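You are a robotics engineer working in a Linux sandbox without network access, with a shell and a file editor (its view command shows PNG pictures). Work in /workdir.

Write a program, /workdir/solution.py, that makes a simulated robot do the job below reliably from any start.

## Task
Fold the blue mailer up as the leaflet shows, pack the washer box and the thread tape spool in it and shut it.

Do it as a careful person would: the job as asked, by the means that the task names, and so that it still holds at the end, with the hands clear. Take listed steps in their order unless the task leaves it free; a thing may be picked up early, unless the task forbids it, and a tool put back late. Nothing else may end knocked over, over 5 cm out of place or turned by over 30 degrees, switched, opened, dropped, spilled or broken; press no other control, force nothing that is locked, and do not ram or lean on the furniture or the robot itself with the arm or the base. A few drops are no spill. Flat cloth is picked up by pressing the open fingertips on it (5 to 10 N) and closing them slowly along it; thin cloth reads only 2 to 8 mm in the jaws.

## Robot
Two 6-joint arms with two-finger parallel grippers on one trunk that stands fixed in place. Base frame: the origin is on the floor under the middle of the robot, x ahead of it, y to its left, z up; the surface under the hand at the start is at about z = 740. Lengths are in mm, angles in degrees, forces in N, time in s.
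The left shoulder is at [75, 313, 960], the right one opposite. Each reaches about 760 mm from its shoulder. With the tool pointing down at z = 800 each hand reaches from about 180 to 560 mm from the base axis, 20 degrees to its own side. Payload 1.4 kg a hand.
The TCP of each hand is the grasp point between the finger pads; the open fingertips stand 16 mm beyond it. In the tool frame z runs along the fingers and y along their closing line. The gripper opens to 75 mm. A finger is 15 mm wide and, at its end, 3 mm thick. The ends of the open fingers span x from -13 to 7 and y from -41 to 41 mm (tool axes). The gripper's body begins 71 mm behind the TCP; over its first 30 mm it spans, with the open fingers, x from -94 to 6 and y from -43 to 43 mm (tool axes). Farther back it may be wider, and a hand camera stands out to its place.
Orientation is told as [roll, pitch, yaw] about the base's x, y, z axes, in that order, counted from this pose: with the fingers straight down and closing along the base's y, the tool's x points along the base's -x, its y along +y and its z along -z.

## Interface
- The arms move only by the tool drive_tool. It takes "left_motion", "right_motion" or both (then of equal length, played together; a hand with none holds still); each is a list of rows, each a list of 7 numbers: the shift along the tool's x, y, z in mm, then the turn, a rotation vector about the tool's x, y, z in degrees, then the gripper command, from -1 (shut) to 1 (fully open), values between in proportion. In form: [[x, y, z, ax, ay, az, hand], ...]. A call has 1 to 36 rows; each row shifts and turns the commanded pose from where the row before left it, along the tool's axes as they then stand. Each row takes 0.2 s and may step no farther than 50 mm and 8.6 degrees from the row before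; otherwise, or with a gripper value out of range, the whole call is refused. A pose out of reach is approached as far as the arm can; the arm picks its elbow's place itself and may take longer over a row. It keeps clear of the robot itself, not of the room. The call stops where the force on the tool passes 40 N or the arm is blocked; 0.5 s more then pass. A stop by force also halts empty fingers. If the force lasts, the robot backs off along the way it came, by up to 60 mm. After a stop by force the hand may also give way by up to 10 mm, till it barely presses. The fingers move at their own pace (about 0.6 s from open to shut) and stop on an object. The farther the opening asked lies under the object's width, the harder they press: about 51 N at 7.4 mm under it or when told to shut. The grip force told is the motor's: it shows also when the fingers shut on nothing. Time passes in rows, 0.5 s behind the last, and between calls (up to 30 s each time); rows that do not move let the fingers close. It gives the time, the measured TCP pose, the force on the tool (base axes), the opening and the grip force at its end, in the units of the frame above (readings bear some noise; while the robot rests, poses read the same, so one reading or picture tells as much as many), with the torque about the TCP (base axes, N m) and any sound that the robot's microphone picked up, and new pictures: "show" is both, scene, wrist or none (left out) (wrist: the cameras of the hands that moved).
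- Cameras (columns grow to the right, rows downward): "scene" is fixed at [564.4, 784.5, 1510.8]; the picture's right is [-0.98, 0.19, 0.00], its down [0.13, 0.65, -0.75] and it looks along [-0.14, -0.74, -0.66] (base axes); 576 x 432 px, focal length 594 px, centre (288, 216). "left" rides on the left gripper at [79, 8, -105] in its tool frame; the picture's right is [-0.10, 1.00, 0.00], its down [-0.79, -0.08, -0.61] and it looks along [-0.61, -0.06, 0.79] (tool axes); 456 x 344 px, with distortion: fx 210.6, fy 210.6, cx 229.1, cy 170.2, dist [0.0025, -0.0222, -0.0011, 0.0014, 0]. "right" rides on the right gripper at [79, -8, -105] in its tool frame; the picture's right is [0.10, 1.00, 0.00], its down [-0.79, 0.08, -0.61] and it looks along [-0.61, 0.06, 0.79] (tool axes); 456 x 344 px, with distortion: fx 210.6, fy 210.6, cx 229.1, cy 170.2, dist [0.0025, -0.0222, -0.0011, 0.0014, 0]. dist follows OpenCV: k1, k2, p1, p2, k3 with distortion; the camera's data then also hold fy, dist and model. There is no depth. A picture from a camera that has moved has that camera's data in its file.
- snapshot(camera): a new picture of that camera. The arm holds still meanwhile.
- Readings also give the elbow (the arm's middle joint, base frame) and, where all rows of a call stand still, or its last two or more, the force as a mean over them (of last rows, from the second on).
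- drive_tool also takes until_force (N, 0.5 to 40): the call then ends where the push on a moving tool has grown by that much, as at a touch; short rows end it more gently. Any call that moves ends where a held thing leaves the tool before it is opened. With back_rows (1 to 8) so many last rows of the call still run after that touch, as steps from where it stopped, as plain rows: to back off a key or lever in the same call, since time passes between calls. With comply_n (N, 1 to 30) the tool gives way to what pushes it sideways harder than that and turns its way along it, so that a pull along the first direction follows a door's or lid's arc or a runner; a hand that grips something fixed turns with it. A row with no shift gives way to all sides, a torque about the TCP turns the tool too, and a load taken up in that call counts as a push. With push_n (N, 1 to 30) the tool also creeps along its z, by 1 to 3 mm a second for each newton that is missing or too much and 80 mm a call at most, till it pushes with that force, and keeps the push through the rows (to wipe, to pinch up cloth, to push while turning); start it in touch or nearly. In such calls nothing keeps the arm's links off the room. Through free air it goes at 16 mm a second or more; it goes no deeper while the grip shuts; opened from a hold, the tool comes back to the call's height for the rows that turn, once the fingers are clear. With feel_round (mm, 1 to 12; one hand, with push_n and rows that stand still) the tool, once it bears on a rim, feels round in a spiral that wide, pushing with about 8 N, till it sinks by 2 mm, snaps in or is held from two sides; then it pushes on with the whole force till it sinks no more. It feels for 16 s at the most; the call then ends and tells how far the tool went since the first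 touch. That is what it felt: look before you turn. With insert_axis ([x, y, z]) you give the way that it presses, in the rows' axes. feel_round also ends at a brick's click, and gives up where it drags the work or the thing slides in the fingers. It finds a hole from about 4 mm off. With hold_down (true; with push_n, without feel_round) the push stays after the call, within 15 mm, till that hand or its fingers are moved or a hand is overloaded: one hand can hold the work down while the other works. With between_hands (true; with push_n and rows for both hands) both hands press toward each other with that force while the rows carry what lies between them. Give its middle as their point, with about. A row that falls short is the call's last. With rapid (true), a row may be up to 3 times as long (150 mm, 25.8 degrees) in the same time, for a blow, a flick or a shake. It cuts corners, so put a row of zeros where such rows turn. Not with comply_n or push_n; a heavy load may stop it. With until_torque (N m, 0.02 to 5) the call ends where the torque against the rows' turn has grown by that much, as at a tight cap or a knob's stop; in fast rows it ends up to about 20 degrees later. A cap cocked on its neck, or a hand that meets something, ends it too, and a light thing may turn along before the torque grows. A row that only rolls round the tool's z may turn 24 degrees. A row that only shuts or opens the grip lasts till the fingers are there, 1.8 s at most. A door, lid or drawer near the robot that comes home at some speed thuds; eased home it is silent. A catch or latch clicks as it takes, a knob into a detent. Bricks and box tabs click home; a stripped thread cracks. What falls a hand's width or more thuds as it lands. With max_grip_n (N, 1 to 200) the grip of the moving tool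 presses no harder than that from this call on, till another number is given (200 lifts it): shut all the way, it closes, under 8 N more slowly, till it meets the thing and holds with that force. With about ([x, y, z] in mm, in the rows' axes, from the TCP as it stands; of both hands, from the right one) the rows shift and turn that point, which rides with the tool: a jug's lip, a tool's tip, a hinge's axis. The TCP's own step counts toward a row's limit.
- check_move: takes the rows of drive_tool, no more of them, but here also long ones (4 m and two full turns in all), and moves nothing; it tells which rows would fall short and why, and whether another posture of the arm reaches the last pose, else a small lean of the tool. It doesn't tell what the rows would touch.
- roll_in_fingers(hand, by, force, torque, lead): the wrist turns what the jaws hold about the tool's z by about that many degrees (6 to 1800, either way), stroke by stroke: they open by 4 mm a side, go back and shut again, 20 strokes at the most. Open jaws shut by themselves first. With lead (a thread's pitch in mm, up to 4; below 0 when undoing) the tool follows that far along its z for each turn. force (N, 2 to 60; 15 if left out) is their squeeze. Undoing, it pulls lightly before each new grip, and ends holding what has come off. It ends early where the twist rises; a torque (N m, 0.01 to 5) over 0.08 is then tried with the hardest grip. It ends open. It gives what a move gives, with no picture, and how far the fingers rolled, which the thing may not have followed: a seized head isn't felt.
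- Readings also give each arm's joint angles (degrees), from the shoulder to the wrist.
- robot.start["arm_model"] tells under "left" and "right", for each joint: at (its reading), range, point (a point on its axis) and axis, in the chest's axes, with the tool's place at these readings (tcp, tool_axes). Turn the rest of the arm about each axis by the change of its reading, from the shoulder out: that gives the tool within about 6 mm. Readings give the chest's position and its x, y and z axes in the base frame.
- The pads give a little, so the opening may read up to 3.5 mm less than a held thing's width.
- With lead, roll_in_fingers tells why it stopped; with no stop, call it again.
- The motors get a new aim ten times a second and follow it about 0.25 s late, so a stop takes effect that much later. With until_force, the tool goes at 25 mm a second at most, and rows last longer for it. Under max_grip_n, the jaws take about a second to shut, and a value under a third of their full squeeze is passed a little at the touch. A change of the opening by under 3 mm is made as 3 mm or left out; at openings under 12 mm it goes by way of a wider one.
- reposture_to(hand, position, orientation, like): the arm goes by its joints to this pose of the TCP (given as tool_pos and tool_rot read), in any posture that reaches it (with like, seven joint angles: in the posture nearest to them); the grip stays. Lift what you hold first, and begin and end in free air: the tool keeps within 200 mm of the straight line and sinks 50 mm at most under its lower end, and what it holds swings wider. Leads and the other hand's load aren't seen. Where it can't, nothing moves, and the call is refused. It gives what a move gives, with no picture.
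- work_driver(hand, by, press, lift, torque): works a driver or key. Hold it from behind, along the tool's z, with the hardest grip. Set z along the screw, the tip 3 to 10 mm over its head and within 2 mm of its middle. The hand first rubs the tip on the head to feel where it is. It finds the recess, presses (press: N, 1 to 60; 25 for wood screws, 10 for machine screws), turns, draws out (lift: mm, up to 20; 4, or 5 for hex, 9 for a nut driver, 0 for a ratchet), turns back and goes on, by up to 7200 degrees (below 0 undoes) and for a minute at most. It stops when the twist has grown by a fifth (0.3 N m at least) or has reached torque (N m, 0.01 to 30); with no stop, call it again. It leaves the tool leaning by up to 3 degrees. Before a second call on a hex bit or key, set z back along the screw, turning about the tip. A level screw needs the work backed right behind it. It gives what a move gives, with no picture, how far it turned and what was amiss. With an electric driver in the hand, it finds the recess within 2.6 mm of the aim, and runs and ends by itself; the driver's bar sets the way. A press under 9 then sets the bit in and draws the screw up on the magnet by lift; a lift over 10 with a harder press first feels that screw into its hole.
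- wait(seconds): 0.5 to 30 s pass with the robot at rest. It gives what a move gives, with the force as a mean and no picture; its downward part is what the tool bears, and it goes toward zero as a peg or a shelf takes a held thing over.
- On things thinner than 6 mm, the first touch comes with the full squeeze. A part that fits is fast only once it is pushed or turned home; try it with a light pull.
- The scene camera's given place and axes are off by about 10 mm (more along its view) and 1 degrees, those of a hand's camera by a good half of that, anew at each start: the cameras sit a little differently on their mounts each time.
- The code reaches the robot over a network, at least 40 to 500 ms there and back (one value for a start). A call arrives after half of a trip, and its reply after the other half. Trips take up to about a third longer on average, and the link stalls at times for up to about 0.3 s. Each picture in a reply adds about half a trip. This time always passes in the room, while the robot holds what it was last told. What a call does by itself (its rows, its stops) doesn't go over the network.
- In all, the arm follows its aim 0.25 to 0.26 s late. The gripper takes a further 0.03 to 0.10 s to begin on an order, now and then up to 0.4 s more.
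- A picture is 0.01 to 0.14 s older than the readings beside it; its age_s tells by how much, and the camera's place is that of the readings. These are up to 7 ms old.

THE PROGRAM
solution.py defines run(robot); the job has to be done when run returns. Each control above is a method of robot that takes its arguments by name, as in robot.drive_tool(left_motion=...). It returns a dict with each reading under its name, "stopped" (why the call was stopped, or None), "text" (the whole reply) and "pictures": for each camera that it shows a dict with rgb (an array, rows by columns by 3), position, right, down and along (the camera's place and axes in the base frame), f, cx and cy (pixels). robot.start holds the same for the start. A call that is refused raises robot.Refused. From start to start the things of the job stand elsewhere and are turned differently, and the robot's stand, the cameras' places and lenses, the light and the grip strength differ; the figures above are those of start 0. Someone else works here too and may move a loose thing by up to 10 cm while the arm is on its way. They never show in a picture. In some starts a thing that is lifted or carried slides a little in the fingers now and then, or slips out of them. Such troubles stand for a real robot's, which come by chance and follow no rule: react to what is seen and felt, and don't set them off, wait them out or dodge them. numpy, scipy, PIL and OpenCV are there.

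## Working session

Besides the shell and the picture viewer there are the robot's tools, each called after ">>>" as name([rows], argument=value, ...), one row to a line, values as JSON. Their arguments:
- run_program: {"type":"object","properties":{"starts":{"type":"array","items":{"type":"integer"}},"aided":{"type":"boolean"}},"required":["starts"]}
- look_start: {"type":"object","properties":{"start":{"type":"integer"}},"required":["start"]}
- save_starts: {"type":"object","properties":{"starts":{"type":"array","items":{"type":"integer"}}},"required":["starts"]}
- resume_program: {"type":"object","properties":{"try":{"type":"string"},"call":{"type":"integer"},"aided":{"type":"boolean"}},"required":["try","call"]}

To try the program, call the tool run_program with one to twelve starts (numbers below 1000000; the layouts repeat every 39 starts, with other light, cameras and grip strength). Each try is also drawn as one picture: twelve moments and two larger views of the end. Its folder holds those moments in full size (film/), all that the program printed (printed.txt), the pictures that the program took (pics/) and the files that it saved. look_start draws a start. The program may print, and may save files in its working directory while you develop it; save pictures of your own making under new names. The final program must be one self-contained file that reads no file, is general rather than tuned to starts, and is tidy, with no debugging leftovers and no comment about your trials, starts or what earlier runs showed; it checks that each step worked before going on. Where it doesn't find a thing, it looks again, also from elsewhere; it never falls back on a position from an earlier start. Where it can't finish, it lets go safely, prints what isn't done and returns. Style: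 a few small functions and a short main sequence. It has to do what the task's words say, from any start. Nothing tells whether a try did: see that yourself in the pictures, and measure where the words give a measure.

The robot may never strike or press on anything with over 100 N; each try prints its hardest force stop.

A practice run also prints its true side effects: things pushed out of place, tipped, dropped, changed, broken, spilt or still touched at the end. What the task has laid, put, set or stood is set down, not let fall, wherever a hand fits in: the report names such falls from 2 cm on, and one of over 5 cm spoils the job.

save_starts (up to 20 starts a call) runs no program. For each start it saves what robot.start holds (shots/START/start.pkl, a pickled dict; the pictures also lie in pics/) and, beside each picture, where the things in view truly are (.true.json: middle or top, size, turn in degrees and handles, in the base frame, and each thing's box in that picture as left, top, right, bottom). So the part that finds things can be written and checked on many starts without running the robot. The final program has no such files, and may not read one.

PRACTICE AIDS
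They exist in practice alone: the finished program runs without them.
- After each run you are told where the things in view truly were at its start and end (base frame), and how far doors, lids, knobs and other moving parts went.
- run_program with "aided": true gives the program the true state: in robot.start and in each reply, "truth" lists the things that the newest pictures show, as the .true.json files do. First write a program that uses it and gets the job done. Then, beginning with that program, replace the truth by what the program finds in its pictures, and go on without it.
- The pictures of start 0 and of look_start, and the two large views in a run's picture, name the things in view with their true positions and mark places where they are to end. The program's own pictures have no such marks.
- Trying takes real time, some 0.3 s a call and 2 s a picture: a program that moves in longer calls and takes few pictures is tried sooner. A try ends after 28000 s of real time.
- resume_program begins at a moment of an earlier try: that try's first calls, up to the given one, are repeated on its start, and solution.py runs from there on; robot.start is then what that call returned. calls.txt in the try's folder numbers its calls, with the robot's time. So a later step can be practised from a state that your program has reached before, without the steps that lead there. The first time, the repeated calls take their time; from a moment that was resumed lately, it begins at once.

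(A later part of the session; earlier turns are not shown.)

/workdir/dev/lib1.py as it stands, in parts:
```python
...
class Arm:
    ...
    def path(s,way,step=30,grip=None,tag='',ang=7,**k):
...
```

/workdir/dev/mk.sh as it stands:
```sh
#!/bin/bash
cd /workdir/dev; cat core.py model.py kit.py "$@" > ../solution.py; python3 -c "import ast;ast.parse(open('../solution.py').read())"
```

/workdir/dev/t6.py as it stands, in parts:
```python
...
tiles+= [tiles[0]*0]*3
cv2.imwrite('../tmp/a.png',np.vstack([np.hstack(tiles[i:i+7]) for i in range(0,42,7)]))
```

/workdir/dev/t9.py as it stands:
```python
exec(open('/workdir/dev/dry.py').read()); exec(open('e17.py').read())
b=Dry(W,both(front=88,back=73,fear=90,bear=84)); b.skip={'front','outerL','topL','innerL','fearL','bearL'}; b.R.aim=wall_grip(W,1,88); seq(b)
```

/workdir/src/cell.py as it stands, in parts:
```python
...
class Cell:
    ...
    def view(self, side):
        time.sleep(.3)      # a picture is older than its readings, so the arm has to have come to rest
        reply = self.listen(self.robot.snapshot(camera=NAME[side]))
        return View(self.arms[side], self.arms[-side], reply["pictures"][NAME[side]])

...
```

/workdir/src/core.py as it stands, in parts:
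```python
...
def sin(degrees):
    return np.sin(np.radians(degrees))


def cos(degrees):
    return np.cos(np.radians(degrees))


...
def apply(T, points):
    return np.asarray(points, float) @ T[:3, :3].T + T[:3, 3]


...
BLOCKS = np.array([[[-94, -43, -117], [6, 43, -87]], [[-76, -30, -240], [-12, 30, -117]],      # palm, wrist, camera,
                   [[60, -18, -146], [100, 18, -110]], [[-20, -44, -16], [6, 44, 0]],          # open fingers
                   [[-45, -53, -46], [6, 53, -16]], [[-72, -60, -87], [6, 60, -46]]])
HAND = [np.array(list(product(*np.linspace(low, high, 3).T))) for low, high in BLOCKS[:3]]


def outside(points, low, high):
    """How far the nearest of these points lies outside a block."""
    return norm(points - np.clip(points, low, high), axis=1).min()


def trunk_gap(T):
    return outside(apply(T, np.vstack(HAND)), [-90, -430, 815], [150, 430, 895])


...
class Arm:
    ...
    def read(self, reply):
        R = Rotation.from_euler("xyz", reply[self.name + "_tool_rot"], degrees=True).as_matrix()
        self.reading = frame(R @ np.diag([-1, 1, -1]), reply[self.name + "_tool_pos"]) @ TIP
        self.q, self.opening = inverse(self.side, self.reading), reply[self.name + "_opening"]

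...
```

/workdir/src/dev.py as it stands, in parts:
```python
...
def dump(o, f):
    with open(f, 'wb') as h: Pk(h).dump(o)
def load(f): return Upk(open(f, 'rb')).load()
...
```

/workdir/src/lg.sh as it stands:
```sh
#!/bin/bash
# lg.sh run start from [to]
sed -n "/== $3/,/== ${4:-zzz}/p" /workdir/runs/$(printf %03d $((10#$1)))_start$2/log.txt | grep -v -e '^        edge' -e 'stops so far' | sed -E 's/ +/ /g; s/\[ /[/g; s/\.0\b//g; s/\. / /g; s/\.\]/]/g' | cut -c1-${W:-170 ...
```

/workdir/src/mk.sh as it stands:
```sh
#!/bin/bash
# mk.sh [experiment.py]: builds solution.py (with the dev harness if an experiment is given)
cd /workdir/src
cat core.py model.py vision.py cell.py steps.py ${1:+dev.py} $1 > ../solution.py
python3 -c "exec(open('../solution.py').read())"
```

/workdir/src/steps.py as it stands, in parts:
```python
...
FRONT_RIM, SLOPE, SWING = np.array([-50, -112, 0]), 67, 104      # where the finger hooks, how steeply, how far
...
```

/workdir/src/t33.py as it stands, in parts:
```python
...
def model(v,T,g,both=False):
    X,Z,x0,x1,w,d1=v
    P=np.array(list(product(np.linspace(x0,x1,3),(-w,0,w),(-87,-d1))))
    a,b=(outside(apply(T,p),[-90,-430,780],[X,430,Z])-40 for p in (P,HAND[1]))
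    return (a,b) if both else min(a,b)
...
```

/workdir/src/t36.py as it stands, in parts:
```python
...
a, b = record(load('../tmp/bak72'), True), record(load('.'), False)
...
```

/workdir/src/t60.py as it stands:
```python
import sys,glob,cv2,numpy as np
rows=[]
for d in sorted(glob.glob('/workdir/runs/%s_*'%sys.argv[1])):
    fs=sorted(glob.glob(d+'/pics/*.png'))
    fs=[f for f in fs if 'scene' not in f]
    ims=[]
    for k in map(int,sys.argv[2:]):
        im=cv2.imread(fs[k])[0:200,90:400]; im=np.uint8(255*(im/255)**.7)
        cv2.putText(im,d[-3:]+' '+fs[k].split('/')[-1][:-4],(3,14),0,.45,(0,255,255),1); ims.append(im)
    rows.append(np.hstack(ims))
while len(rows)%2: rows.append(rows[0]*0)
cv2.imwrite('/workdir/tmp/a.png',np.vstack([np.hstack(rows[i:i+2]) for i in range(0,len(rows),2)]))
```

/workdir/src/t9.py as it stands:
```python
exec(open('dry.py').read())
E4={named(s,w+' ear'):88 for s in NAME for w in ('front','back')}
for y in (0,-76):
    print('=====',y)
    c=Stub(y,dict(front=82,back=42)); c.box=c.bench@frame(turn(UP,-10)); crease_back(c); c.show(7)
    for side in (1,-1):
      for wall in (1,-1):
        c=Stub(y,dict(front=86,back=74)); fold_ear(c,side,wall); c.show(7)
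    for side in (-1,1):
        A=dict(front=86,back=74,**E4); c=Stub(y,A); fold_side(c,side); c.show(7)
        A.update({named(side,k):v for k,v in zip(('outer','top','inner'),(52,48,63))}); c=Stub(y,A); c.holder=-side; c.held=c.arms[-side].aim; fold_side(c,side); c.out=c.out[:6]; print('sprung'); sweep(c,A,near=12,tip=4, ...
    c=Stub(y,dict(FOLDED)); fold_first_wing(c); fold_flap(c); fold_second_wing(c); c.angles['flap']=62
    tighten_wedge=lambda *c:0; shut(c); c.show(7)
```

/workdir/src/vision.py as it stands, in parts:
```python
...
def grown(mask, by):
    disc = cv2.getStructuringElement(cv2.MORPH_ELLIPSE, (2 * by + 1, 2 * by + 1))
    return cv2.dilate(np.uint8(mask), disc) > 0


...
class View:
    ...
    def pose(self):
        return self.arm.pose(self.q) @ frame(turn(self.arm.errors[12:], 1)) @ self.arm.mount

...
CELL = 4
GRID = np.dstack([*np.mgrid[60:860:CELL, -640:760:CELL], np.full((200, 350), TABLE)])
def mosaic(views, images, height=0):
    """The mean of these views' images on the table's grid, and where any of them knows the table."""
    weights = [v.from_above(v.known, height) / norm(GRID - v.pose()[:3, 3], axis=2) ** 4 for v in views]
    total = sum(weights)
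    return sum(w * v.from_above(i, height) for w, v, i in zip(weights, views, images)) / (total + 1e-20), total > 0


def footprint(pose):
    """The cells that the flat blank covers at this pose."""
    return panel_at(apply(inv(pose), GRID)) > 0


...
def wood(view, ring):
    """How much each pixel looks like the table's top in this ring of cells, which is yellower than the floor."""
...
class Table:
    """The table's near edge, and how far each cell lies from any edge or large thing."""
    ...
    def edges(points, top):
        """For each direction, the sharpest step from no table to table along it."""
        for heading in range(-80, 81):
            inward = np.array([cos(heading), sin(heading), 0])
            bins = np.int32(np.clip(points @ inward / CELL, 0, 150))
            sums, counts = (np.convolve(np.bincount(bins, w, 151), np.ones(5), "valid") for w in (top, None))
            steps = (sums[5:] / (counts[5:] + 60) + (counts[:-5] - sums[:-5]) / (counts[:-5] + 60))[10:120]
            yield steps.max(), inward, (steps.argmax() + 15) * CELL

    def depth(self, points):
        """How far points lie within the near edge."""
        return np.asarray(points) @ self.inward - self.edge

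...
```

```bash
cd /workdir/src; cp ../tmp/bak107/solution.py ../solution.py; W=230 ./lg.sh 111 378 front | head -32; grep "edge " ../runs/111_start378/log.txt | cut -c1-70; echo; for r in 065_start27 082_start261; do grep "  edge " ../runs/$r/log.txt | cut -c1-70 | tail -1; done; grep -h "TEXT" ../runs/0[6-9]*/log.txt ../runs/10*/log.txt | sed -E 's/^ *TEXT [0-9]+ //; s/[0-9.-]+/N/g' | sort | uniq -c | sort -rn | head -20
```

```text
== front (call 51)
 TEXT 54 right hand out of reach, approached as far as the arm can: row 33 (row 33: the arm would meet the robot's body; short by 5 mm and 0 degrees)
 TEXT 55 right hand out of reach, approached as far as the arm can: row 1 (row 1: the arm would meet the robot's body; short by 18 mm and 2 degrees)
 TEXT 56 right hand out of reach, approached as far as the arm can: row 1 (row 1: the arm would meet the robot's body; short by 13 mm and 2 degrees)
 TEXT 57 right hand out of reach, approached as far as the arm can: row 1 (row 1: the arm would meet the robot's body; short by 10 mm and 2 degrees)
 TEXT 58 right hand out of reach, approached as far as the arm can: row 1 (row 1: the arm would meet the robot's body; short by 16 mm and 1 degrees)
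 TEXT 59 right hand out of reach, approached as far as the arm can: row 1 (row 1: the arm would meet the robot's body; short by 10 mm and 1 degrees)
 TEXT 60 right hand out of reach, approached as far as the arm can: row 1 (row 1: the arm would meet the robot's body; short by 9 mm and 1 degrees)
 #60 stroke:956 t133 r p[207 -80 5] e[0 0 0] o0 | l p[59 -26 7] e[0 0 0] o0
TROUBLE crease_front a hand can't get to its place
 TEXT 61 right hand out of reach, approached as far as the arm can: row 1 (row 1: the arm would meet the robot's body; short by 4 mm and 0 degrees)
 #62 get_clear:1736 t136 r p[237 -81 100] e[20.2 -8.6 -13.7] o24.1
 #63 get_clear:1737 t139 r p[289 90 136] e[20.1 -8.4 -14 ] o74.9
 #64 get_clear:1736 t142 l p[45 -20 122] e[-0.4 7 6.3] o24.1
 #65 get_clear:1737 t145 l p[-70 -69 154] e[-0.9 4.1 4.2] o74.9
 #66 get_clear:1736 t147 r p[320 99 237] e[-2.5 1.2 1.5] o74.9
 #67 get_clear:1737 t148 r p[269 101 151] e[-0.6 3 1.1] o74.9
 LOOK 69 attempt:1745 cpu 1.4 est [296.2 87.4 -114.2] 
 true [296, 93, 742] -113 t0 
 LOOK 71 crease_front:1090 cpu 2.5 est [295.7 87.2 -114.1] 
 true [296, 93, 742] -113 t0 
 TEXT 72 right hand out of reach, approached as far as the arm can: row 26 (row 26: the arm would meet the robot's body; short by 10 mm and 0 degrees)
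 TEXT 73 right hand out of reach, approached as far as the arm can: row 1 (row 1: the arm would meet the robot's body; short by 17 mm and 1 degrees)
 TEXT 74 right hand out of reach, approached as far as the arm can: row 1 (row 1: the arm would meet the robot's body; short by 17 mm and 1 degrees)
 TEXT 75 right hand out of reach, approached as far as the arm can: row 1 (row 1: the arm would meet the robot's body; short by 16 mm and 0 degrees)
 TEXT 76 right hand out of reach, approached as far as the arm can: row 1 (row 1: the arm would meet the robot's body; short by 18 mm and 0 degrees)
 TEXT 77 right hand out of reach, approached as far as the arm can: row 1 (row 1: the arm would meet the robot's body; short by 18 mm and 0 degrees)
 TEXT 78 right hand out of reach, approached as far as the arm can: row 1 (row 1: the arm would meet the robot's body; short by 18 mm and 0 degrees)
 #78 stroke:956 t166 r p[168 -14 5] e[0 0 0] o0 | l p[-96 -101 1] e[0 0 0] o0
TROUBLE crease_front a hand can't get to its place
 #79 get_clear:1736 t169 r p[192 -14 103] e[13.6 -8.8 -11 ] o24.1
 #80 get_clear:1737 t172 r p[244 155 140] e[13 -8.3 -10.3] o74.9
        edge -46 108 goal None errors [ 0.2 -1.   0.5 -1.5 -3.   2.7 -
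        edge -46 112 goal [ 375.3  100.8 -116. ] errors [ 0.2 -0.5  0.
        edge -46 116 goal [ 378.1   97.9 -116. ] errors [ 0.2  0.   0.
        edge -46 116 goal [ 380.9   95.  -116. ] errors [ 0.2  0.2  0.
        edge 6 108 goal [ 380.9   95.  -116. ] errors [ 0.  -0.3  0.7 

        edge -46 116 goal [ 377.4   98.6 -129. ] errors [ 0.2 -0.3  0.
        edge -46 116 goal [ 395.3  108.9 -116. ] errors [ 0.1 -0.1  0.
    290 stops so far: N, the hardest at N N
    254 heard: click, click
    155 stopped in row N (right hand): the held thing left the tool; the commanded pose is now the measured one
     58 stopped in row N (left hand): the held thing left the tool; the commanded pose is now the measured one
     11 left hand out of reach, approached as far as the arm can: row N (row N: the arm would meet the robot's body; short by N mm and N degrees)
      9 the right forearm leant on something, up to N N
      6 stopped in row N (left hand): the force on the tool passed its limit at N N (the readings are from after the stop); the commanded pose is now the measured one
      6 right hand out of reach, approached as far as the arm can: row N (row N: the arm would meet the other arm; short by N mm and N degrees)
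      3 left hand out of reach, approached as far as the arm can: row N (row N: the arm would meet the other arm; short by N mm and N degrees)
      2 stopped in row N (right hand): the arm was blocked; the commanded pose is now the measured one
      2 stopped in row N (left hand): the force on the tool changed by as much as was asked; the commanded pose now lies on the row's line, as far along as the tool got
      1 stopped in row N (left hand): the arm was blocked; the commanded pose is now the measured one
      1 stopped in row N (left hand): the arm was blocked (hand on the other arm); the commanded pose is now the measured one
      1 stopped in row N (left hand): the arm was blocked (arm near the other arm); the commanded pose is now the measured one
```

```bash
cd /workdir/src; ls ../runs/111_start378/st_*; head -20 t36.py; cat > t70.py <<'E'
import sys
exec(''.join(open(f).read() for f in 'core.py model.py vision.py cell.py steps.py dev.py'.split()))
c = load(sys.argv[1])['cell']
views = [v for v, *_ in c.sights[0]]; blank = c.lays[0]
under = grown(footprint(blank), 3)
tops = {view: top for view in views if (top := wood(view, grown(under, 25) & ~under)) is not None}
ims = []
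allt = dict(tops)
for _ in range(2):
    top, known = mosaic(tops, tops.values())
    used = known & ~under & (norm(GRID - blank[:3, 3], axis=2) < 520)
    E = list(Table.edges(GRID[used], top[used]))
    print([(h, round(e[0], 2), e[2]) for h, e in zip(range(-80, 81), E) if e[0] >= max(x[0] for x in E[max(h + 80 - 6, 0):h + 87])], len(tops))
    _, inward, edge = max(E, key=lambda e: e[0])
    im = np.dstack([top * 255] * 3).astype(np.uint8); im[~used] = (120, 0, 0); ims.append(cv2.resize(im[::-1, ::-1], None, fx=1.8, fy=1.8))
    tops = {view: top for view, top in tops.items() if view.pose()[:3, 3] @ inward - edge > 0} or tops
rows = []
for v in views[:6]:
    im = v.rgb[..., ::-1].copy(); im[v.known < .5] = im[v.known < .5] // 2 + np.uint8([0, 0, 100]); rows.append(cv2.resize(im, (420, 317)))
cv2.imwrite('../tmp/a.png', np.vstack([np.hstack(ims), np.hstack(rows[:3]), np.hstack(rows[3:])]))
E
python3 t70.py ../runs/111_start378/st_051_front.pkl
```

```text
../runs/111_start378/st_007_clearS.pkl
../runs/111_start378/st_018_clearW.pkl
../runs/111_start378/st_027_slide.pkl
../runs/111_start378/st_036_measure.pkl
../runs/111_start378/st_051_front.pkl
import numpy as np, sys
def load(d):
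    G = {}; exec(''.join(open(d + '/' + f + '.py').read() for f in 'core model vision cell steps'.split()), G); return G
def record(G, old):
    exec('''
class A(Arm):
    def __init__(s, side): s.side, s.name, s.errors, s.lead, s.opening = side, NAME[side], np.zeros(15), np.zeros(6), 2.5
class Stub(Cell):
    def __init__(s, angles={}):
        s.arms = {h: A(h) for h in NAME}; s.bench = flat(400, -20, -92); s.box = flat(390, 90, -117); s.angles = {**dict.fromkeys(PANELS, 0), **angles}
        s.holder = s.held = s.grip = None; s.clicked = True; s.tries = 0; s.out = []; s.goods = {}
        for h, a in s.arms.items(): a.aim = home(s.box, h); a.q = a.wanted = inverse(h, a.aim.pose)
    def move(s, ways, **k):
        for h, w in ways.items():
            for a in w: s.out.append(np.r_[h, a.pose.ravel(), a.gap, a.load, a.pace, len(w)]); s.arms[h].aim = a; s.arms[h].q = inverse(h, a.pose)
    def wait(s, t): s.out.append(np.full(26, t))
    def look(s, *g):
        if g: s.angles.update(g[0])
def check(*a): pass
def slide_to_edge(c): pass
[(-71, np.float64(1.03), np.int64(312)), (-45, np.float64(1.39), np.int64(116)), (-11, np.float64(1.1), np.int64(420)), (6, np.float64(1.41), np.int64(108)), (37, np.float64(1.1), np.int64(364)), (52, np.float64(1.05), np.int64(420)), (62, np.float64(1.07), np.int64(372)), (74, np.float64(1.09), np.int64(224))] 6
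[(-71, np.float64(1.03), np.int64(312)), (-45, np.float64(1.39), np.int64(116)), (-11, np.float64(1.1), np.int64(420)), (6, np.float64(1.41), np.int64(108)), (37, np.float64(1.1), np.int64(364)), (52, np.float64(1.05), np.int64(420)), (62, np.float64(1.07), np.int64(372)), (74, np.float64(1.09), np.int64(224))] 6
```

View /workdir/tmp/a.png

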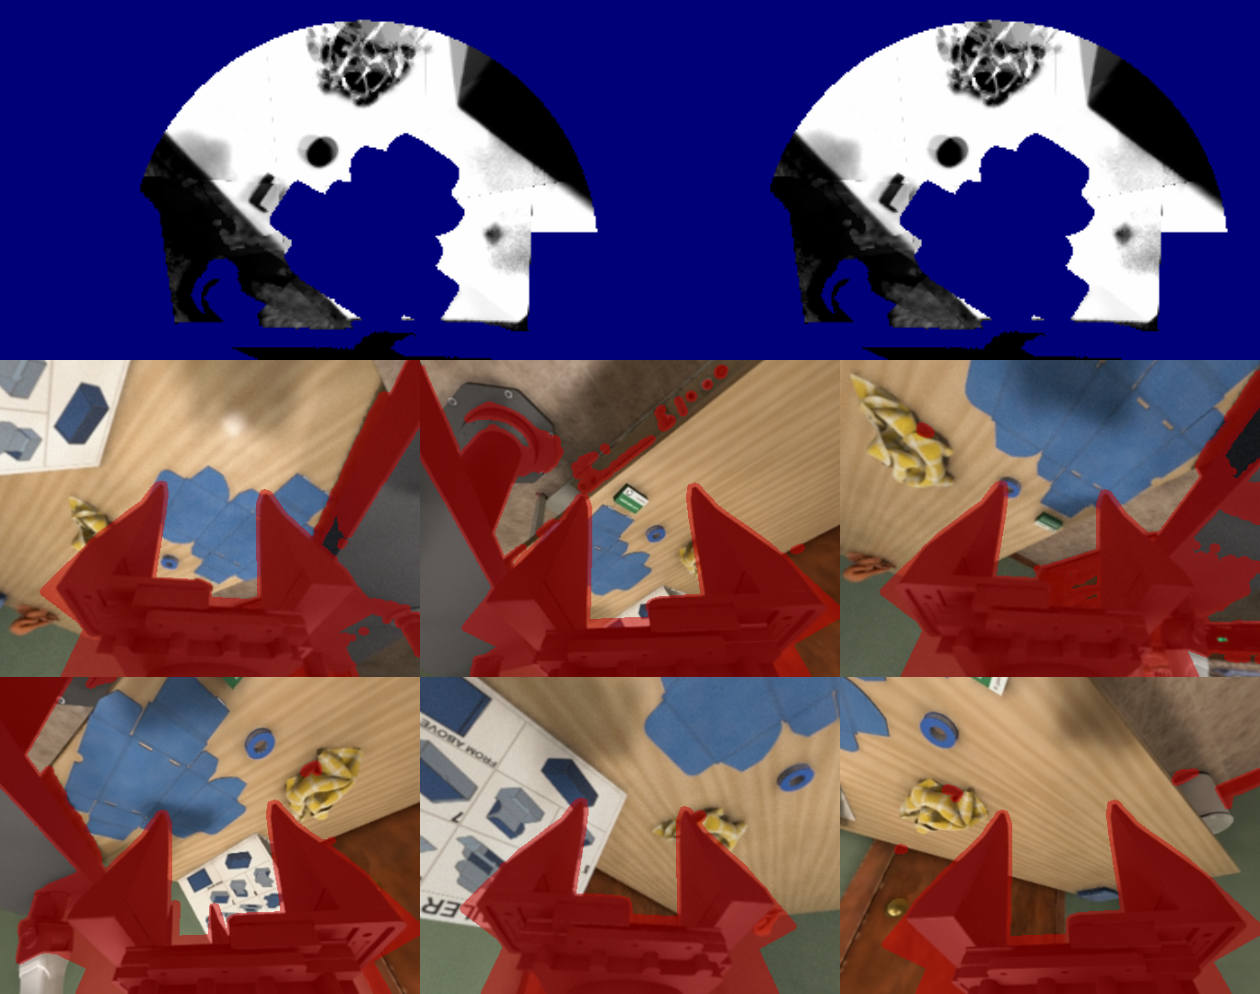

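```bash
cd /workdir/src; nproc; cat > t71.py <<'E'
import sys
exec(''.join(open(f).read() for f in 'core.py model.py vision.py cell.py steps.py dev.py'.split()))
from multiprocessing import Pool
cv2.setNumThreads(1)
def edges(points, top, reg):
    for heading in range(-80, 81):
        inward = np.array([cos(heading), sin(heading), 0])
        bins = np.int32(np.clip(points @ inward / CELL, 0, 150))
        sums, counts = (np.convolve(np.bincount(bins, w, 151), np.ones(5), "valid") for w in (top, None))
        steps = (sums[5:] / (counts[5:] + reg) + (counts[:-5] - sums[:-5]) / (counts[:-5] + reg))[10:120]
        yield steps.max(), heading, (steps.argmax() + 15) * CELL
def one(f):
    try: c = load(f)['cell']
    except Exception as e: return None
    views = [v for v, *_ in c.sights[0]]; blank = c.lays[0]
    under = grown(footprint(blank), 3)
    tops0 = {view: top for view in views if (top := wood(view, grown(under, 25) & ~under)) is not None}
    out = []
    for xmin, reg in ((0, 60), (140, 60), (160, 60), (140, 120)):
        tops = tops0; m = []
        for _ in range(2):
            top, known = mosaic(tops, tops.values())
            used = known & ~under & (norm(GRID - blank[:3, 3], axis=2) < 520) & (GRID[..., 0] > xmin)
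            E = list(edges(GRID[used], top[used], reg)); b = max(E)
            r = max(e for e in E if abs(e[1] - b[1]) > 12); m.append(b[0] - r[0])
            tops = {view: top for view, top in tops.items() if view.pose()[:3, 3] @ [cos(b[1]), sin(b[1]), 0] - b[2] > 0} or tops
        out.append((b[1], int(b[2]), round(min(m), 2), r[1]))
    return f.split('/')[-2], out
fs = {}
for f in sorted(glob.glob('../runs/*/st_*_front.pkl')):
    if int(f.split('/')[-2][:3]) >= 64: fs[f.split('/')[-2][4:]] = f
with Pool(8) as p: R = [r for r in p.map(one, list(fs.values())) if r]
pickle.dump(R, open('../tmp/edges.pkl', 'wb'))
print(len(fs), len(R))
for n, o in sorted(R, key=lambda r: r[1][0][2])[:14]: print(n, int(n[9:]) % 39, *[tuple(map(float, x)) for x in o])
print('worst by variant'); 
for k in range(4): print(k, np.sort([o[k][2] for n, o in R])[:8].tolist(), 'maxdiff', np.sort([abs(o[k][0] - o[0][0]) for n, o in R])[-4:], np.sort([abs(o[k][1] - o[0][1]) for n, o in R])[-4:])
print(sorted({(int(n[9:]) % 39, o[1][0], o[1][1]) for n, o in R}, key=lambda t: t[2])[:12])
E
time python3 t71.py
```

```text
2
98 98
065_start27 27 (-46.0, 116.0, 0.0, 6.0) (-46.0, 116.0, 0.3, -2.0) (-46.0, 116.0, 0.31, -6.0) (-46.0, 116.0, 0.3, -12.0)
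083_start276 3 (-45.0, 116.0, 0.02, 43.0) (-45.0, 116.0, 0.06, 43.0) (-45.0, 116.0, 0.06, 43.0) (-45.0, 116.0, 0.06, 43.0)
106_start336 24 (-44.0, 176.0, 0.02, 8.0) (-45.0, 168.0, 0.32, 35.0) (-45.0, 168.0, 0.32, -18.0) (-45.0, 168.0, 0.27, -15.0)
111_start378 27 (6.0, 108.0, 0.02, -45.0) (-46.0, 116.0, 0.29, -2.0) (-46.0, 116.0, 0.32, -12.0) (-46.0, 116.0, 0.29, -12.0)
079_start243 9 (-44.0, 124.0, 0.03, 42.0) (-44.0, 124.0, 0.08, 42.0) (-44.0, 124.0, 0.08, 42.0) (-44.0, 124.0, 0.09, 42.0)
090_start315 3 (-45.0, 116.0, 0.03, 43.0) (-45.0, 116.0, 0.07, 43.0) (-44.0, 124.0, 0.07, 43.0) (-45.0, 116.0, 0.07, 43.0)
082_start261 27 (-46.0, 116.0, 0.07, 6.0) (-46.0, 116.0, 0.3, -2.0) (-46.0, 116.0, 0.35, -3.0) (-46.0, 116.0, 0.31, -2.0)
098_start325 13 (-45.0, 108.0, 0.08, 0.0) (-45.0, 108.0, 0.15, -2.0) (-45.0, 108.0, 0.16, 65.0) (-45.0, 108.0, 0.13, 65.0)
069_start37 37 (-46.0, 120.0, 0.1, 10.0) (-46.0, 120.0, 0.32, -1.0) (-46.0, 120.0, 0.35, 67.0) (-46.0, 120.0, 0.32, 11.0)
064_start3 3 (-45.0, 116.0, 0.11, 43.0) (-44.0, 124.0, 0.13, 43.0) (-44.0, 124.0, 0.13, 43.0) (-45.0, 116.0, 0.13, 43.0)
065_start24 24 (-43.0, 184.0, 0.11, 7.0) (-45.0, 164.0, 0.34, 38.0) (-45.0, 164.0, 0.36, 38.0) (-45.0, 164.0, 0.32, 38.0)
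079_start237 3 (-44.0, 124.0, 0.11, 43.0) (-44.0, 124.0, 0.16, 43.0) (-44.0, 124.0, 0.16, 43.0) (-44.0, 124.0, 0.15, 43.0)
082_start262 28 (-45.0, 112.0, 0.12, -7.0) (-45.0, 112.0, 0.17, -5.0) (-45.0, 112.0, 0.15, -4.0) (-45.0, 112.0, 0.16, 33.0)
083_start271 37 (-46.0, 116.0, 0.12, 10.0) (-45.0, 124.0, 0.31, 68.0) (-45.0, 124.0, 0.32, 67.0) (-45.0, 124.0, 0.27, 68.0)
worst by variant
0 [0.0, 0.02, 0.02, 0.02, 0.03, 0.03, 0.07, 0.08] maxdiff [0 0 0 0] [0 0 0 0]
1 [0.06, 0.07, 0.08, 0.13, 0.15, 0.16, 0.16, 0.17] maxdiff [ 1  1  2 52] [ 8  8  8 20]
2 [0.06, 0.07, 0.08, 0.13, 0.15, 0.16, 0.16, 0.16] maxdiff [ 1  1  2 52] [ 8  8  8 20]
3 [0.06, 0.07, 0.09, 0.13, 0.13, 0.15, 0.16, 0.18] maxdiff [ 1  1  2 52] [ 8  8  8 20]
[(26, -44, 100), (26, -44, 104), (28, -46, 108), (13, -45, 108), (12, -45, 108), (14, -45, 108), (26, -43, 108), (28, -45, 112), (12, -45, 112), (14, -45, 112), (5, -44, 112), (22, -45, 112)]
real	0m58.569s
user	1m33.881s
sys	0m19.597s
```

```bash
cd /workdir/src; cat > t72.py <<'E'
import sys
exec(''.join(open(f).read() for f in 'core.py model.py vision.py cell.py steps.py dev.py'.split()))
ims = []
for n in sys.argv[1:]:
    c = load(glob.glob('../runs/%s/st_*_front.pkl' % n)[0])['cell']
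    views = [v for v, *_ in c.sights[0]]; blank = c.lays[0]
    under = grown(footprint(blank), 3)
    tops = {view: top for view in views if (top := wood(view, grown(under, 25) & ~under)) is not None}
    top, known = mosaic(tops, tops.values())
    used = known & ~under & (norm(GRID - blank[:3, 3], axis=2) < 520) & (GRID[..., 0] > 140)
    E = list(Table.edges(GRID[used], top[used]))
    P = sorted([(round(float(e[0]), 2), h, int(e[2])) for h, e in zip(range(-80, 81), E) if e[0] >= max(x[0] for x in E[max(h + 80 - 12, 0):h + 93])])[::-1][:3]
    print(n, P)
    im = np.dstack([top * 255] * 3).astype(np.uint8); im[~used] = im[~used] // 3 + np.uint8([120, 0, 0])
    for (s, h, e), col in zip(P, ((0, 255, 0), (0, 0, 255))): im[abs(GRID @ [cos(h), sin(h), 0] - e) < 2] = col
    rgb = np.dstack([mosaic(views, [v.rgb[..., k] for v in views])[0] for k in (2, 1, 0)]).astype(np.uint8)
    ims.append(np.hstack([cv2.resize(i[::-1, ::-1], None, fx=1.7, fy=1.7) for i in (im, rgb)]))
cv2.imwrite('../tmp/a.png', np.vstack(ims))
E
python3 t72.py 083_start276 079_start243 098_start325
```

```text
083_start276 [(1.52, -44, 128), (1.35, 43, 60), (1.03, 10, 144)]
079_start243 [(1.52, -44, 124), (1.33, 42, 60), (1.06, -13, 496)]
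098_start325 [(1.44, -44, 116), (1.15, -2, 152), (1.1, 19, 308)]
```

View /workdir/tmp/a.png

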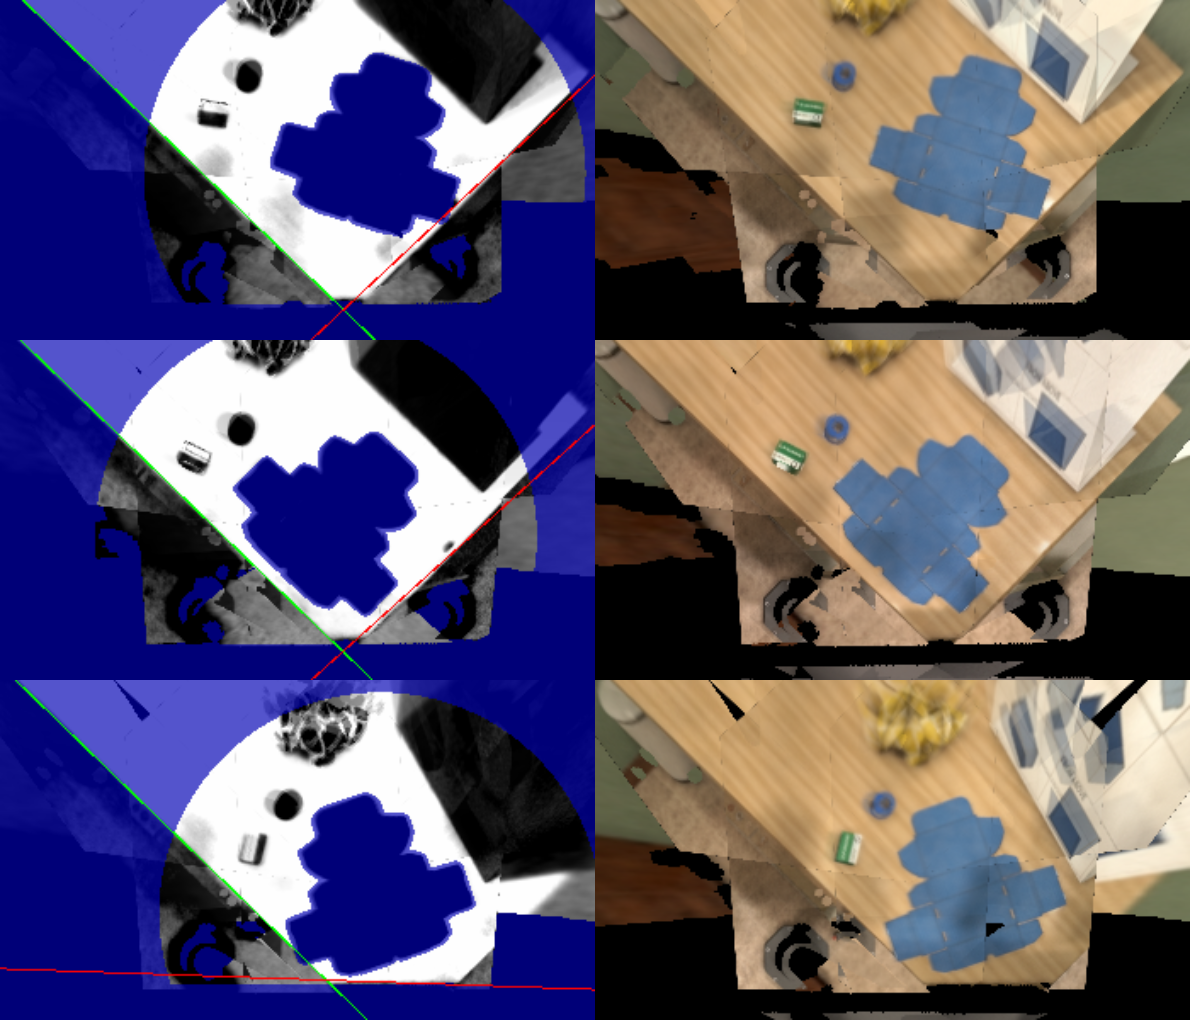

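```bash
cd /workdir/src; python3 - <<'E'
s = open('vision.py').read()
a = '''        for _ in range(2):
            top, known = mosaic(tops, tops.values())
            used = known & ~under & (norm(GRID - blank[:3, 3], axis=2) < 520)
'''
b = '''        for _ in range(2):
            top, known = mosaic(tops, tops.values())
            used = known & ~under & (norm(GRID - blank[:3, 3], axis=2) < 520) & (GRID[..., 0] > TRUNK[1][0])
'''
assert a in s; s = s.replace(a, b)
a = '''        """For each direction, the sharpest step from no table to table along it."""
        for heading in range(-80, 81):'''
b = '''        """For each direction from which the left hand can come, the sharpest step from no table to table."""
        for heading in range(-80, 26):'''
assert a in s; s = s.replace(a, b)
open('vision.py', 'w').write(s)
s = open('core.py').read()
a = '''    return outside(apply(T, np.vstack(HAND)), [-90, -430, 815], [150, 430, 895])'''
assert a in s; s = s.replace(a, '''    return outside(apply(T, np.vstack(HAND)), *TRUNK)''')
a = '''for low, high in BLOCKS[:3]]
'''
assert a in s; s = s.replace(a, a + 'TRUNK = [-90, -430, 815], [150, 430, 895]\n')
open('core.py', 'w').write(s)
E
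cat > t73.py <<'E'
import sys
exec(''.join(open(f).read() for f in 'core.py model.py vision.py cell.py steps.py dev.py'.split()))
from multiprocessing import Pool
cv2.setNumThreads(1)
M = []
e0 = Table.edges
def spy(points, top):
    E = list(e0(points, top)); i = max(range(len(E)), key=lambda i: E[i][0])
    r = max((j for j in range(len(E)) if abs(i - j) > 12), key=lambda j: E[j][0]); M.append((round(float(E[i][0] - E[r][0]), 2), r - 80)); return E
Table.edges = staticmethod(spy)
def one(f):
    c = load(f)['cell']; M.clear()
    t = Table([v for v, *_ in c.sights[0]], c.lays[0]); p = apply(c.edge_pose, FRONT_RIM)
    old = c.table; hd = lambda t: int(round(np.degrees(np.arctan2(t.inward[1], t.inward[0]))))
    fs = sorted(glob.glob(os.path.dirname(f) + '/st_*_clearS.pkl')); first = None
    if fs:
        c0 = load(fs[0])['cell']; t0 = Table([v for v, *_ in c0.sights[0]], c0.lays[0]); first = hd(t0), round(float(t0.depth(p) - t.depth(p)))
    return f.split('/')[-2], hd(old), hd(t), round(float(t.depth(p) - old.depth(p)), 1), min(M), first
fs = {}
for f in sorted(glob.glob('../runs/*/st_*_front.pkl')):
    if int(f.split('/')[-2][:3]) >= 64: fs[f.split('/')[-2][4:]] = f
with Pool(2) as p: R = p.map(one, list(fs.values()))
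print('headings', np.unique([r[2] for r in R], return_counts=True))
print('shift', np.sort([r[3] for r in R]))
for r in sorted(R, key=lambda r: r[4])[:5]: print(r)
print()
for r in sorted(R, key=lambda r: -abs(r[3]))[:5]: print(r)
print([r for r in R if abs(r[2] + 45) > 4 or r[5] and abs(r[5][0] - r[2]) > 3])
E
time python3 t73.py
```

```text
headings (array([-46, -45, -44, -43,  -1]), array([14, 41, 36,  1,  6]))
shift [-254.4   -3.2   -1.6   -1.6   -1.    -1.     0.     0.     0.     0.     0.     0.     0.     0.     0.     0.     0.     0.     0.     0.     0.     0.     0.     0.     0.     0.     0.     0.     0.     0.     0.
    0.     0.     0.     0.     0.     0.     0.     0.     0.     0.     0.     0.     0.     0.     0.     0.     0.     0.     0.     0.     0.     0.     0.     0.     0.     0.     0.     0.     0.     0.     0.
    0.     0.     0.     0.     0.     0.     0.     0.     0.     0.     0.     0.     0.     0.     0.     0.     0.     0.     0.     0.     0.     0.     0.     0.     0.     0.     0.     0.     0.     0.     0.
    0.     2.3    2.3    2.9    6.8]
('082_start262', -45, -45, 0.0, (0.16, -5), (-45, 8))
('072_start72', -1, -1, 0.0, (0.18, -13), (0, -1))
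('098_start325', -45, -45, 0.0, (0.18, -4), (-44, 2))
('069_start35', -46, -46, 0.0, (0.23, -32), (-46, 12))
('072_start33', -1, -1, 0.0, (0.25, -14), (-1, 0))

('111_start378', 6, -46, -254.4, (0.32, -12), (-46, 8))
('065_start24', -43, -45, 6.8, (0.39, -17), (-45, 0))
('083_start277', -45, -44, -3.2, (0.3, -58), (-45, 3))
('106_start265', -44, -45, 2.9, (0.4, -71), (-44, 5))
('082_start258', -45, -46, 2.3, (0.38, -17), (-45, 2))
[('072_start111', -1, -1, 0.0, (0.38, -50), (-1, 0)), ('072_start150', -1, -1, 0.0, (0.3, -14), (-1, 0)), ('072_start33', -1, -1, 0.0, (0.25, -14), (-1, 0)), ('072_start72', -1, -1, 0.0, (0.18, -13), (0, -1)), ('083_start267', -1, -1, 0.0, (0.44, -14), (-1, 0)), ('090_start306', -1, -1, 0.0, (0.43, -67), (-1, 4))]
real	0m54.932s
user	1m28.937s
sys	0m13.718s
```

```bash
cd /workdir/src; ./mk.sh; python3 t9.py | tail -1; awk 'length>120' ../solution.py; diff ../tmp/bak107/solution.py ../solution.py; mkdir -p ../tmp/bak112; cp *.py mk.sh ../tmp/bak112/; cp ../solution.py ../tmp/bak112/solution.py; cd ..; python3 src/t60.py 109 -14 -13; cp tmp/a.png tmp/g109.png; python3 src/t60.py 110 -14 -13; python3 -c "
import cv2, numpy as np
a, b = cv2.imread('tmp/g109.png'), cv2.imread('tmp/a.png'); cv2.imwrite('tmp/a.png', cv2.resize(np.vstack([a, b[:600]]), None, fx=.75, fy=.75, interpolation=cv2.INTER_AREA))"
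```

```text
   tuck_flap:872 r [ -0. -31.  69.] [ 56.  23. 138. -19. 124. -44.] 7
155a156
> TRUNK = [-90, -430, 815], [150, 430, 895]
164c165
<     return outside(apply(T, np.vstack(HAND)), [-90, -430, 815], [150, 430, 895])
---
>     return outside(apply(T, np.vstack(HAND)), *TRUNK)
610c611
<             used = known & ~under & (norm(GRID - blank[:3, 3], axis=2) < 520)
---
>             used = known & ~under & (norm(GRID - blank[:3, 3], axis=2) < 520) & (GRID[..., 0] > TRUNK[1][0])
616,617c617,618
<         """For each direction, the sharpest step from no table to table along it."""
<         for heading in range(-80, 81):
---
>         """For each direction from which the left hand can come, the sharpest step from no table to table."""
>         for heading in range(-80, 26):
```

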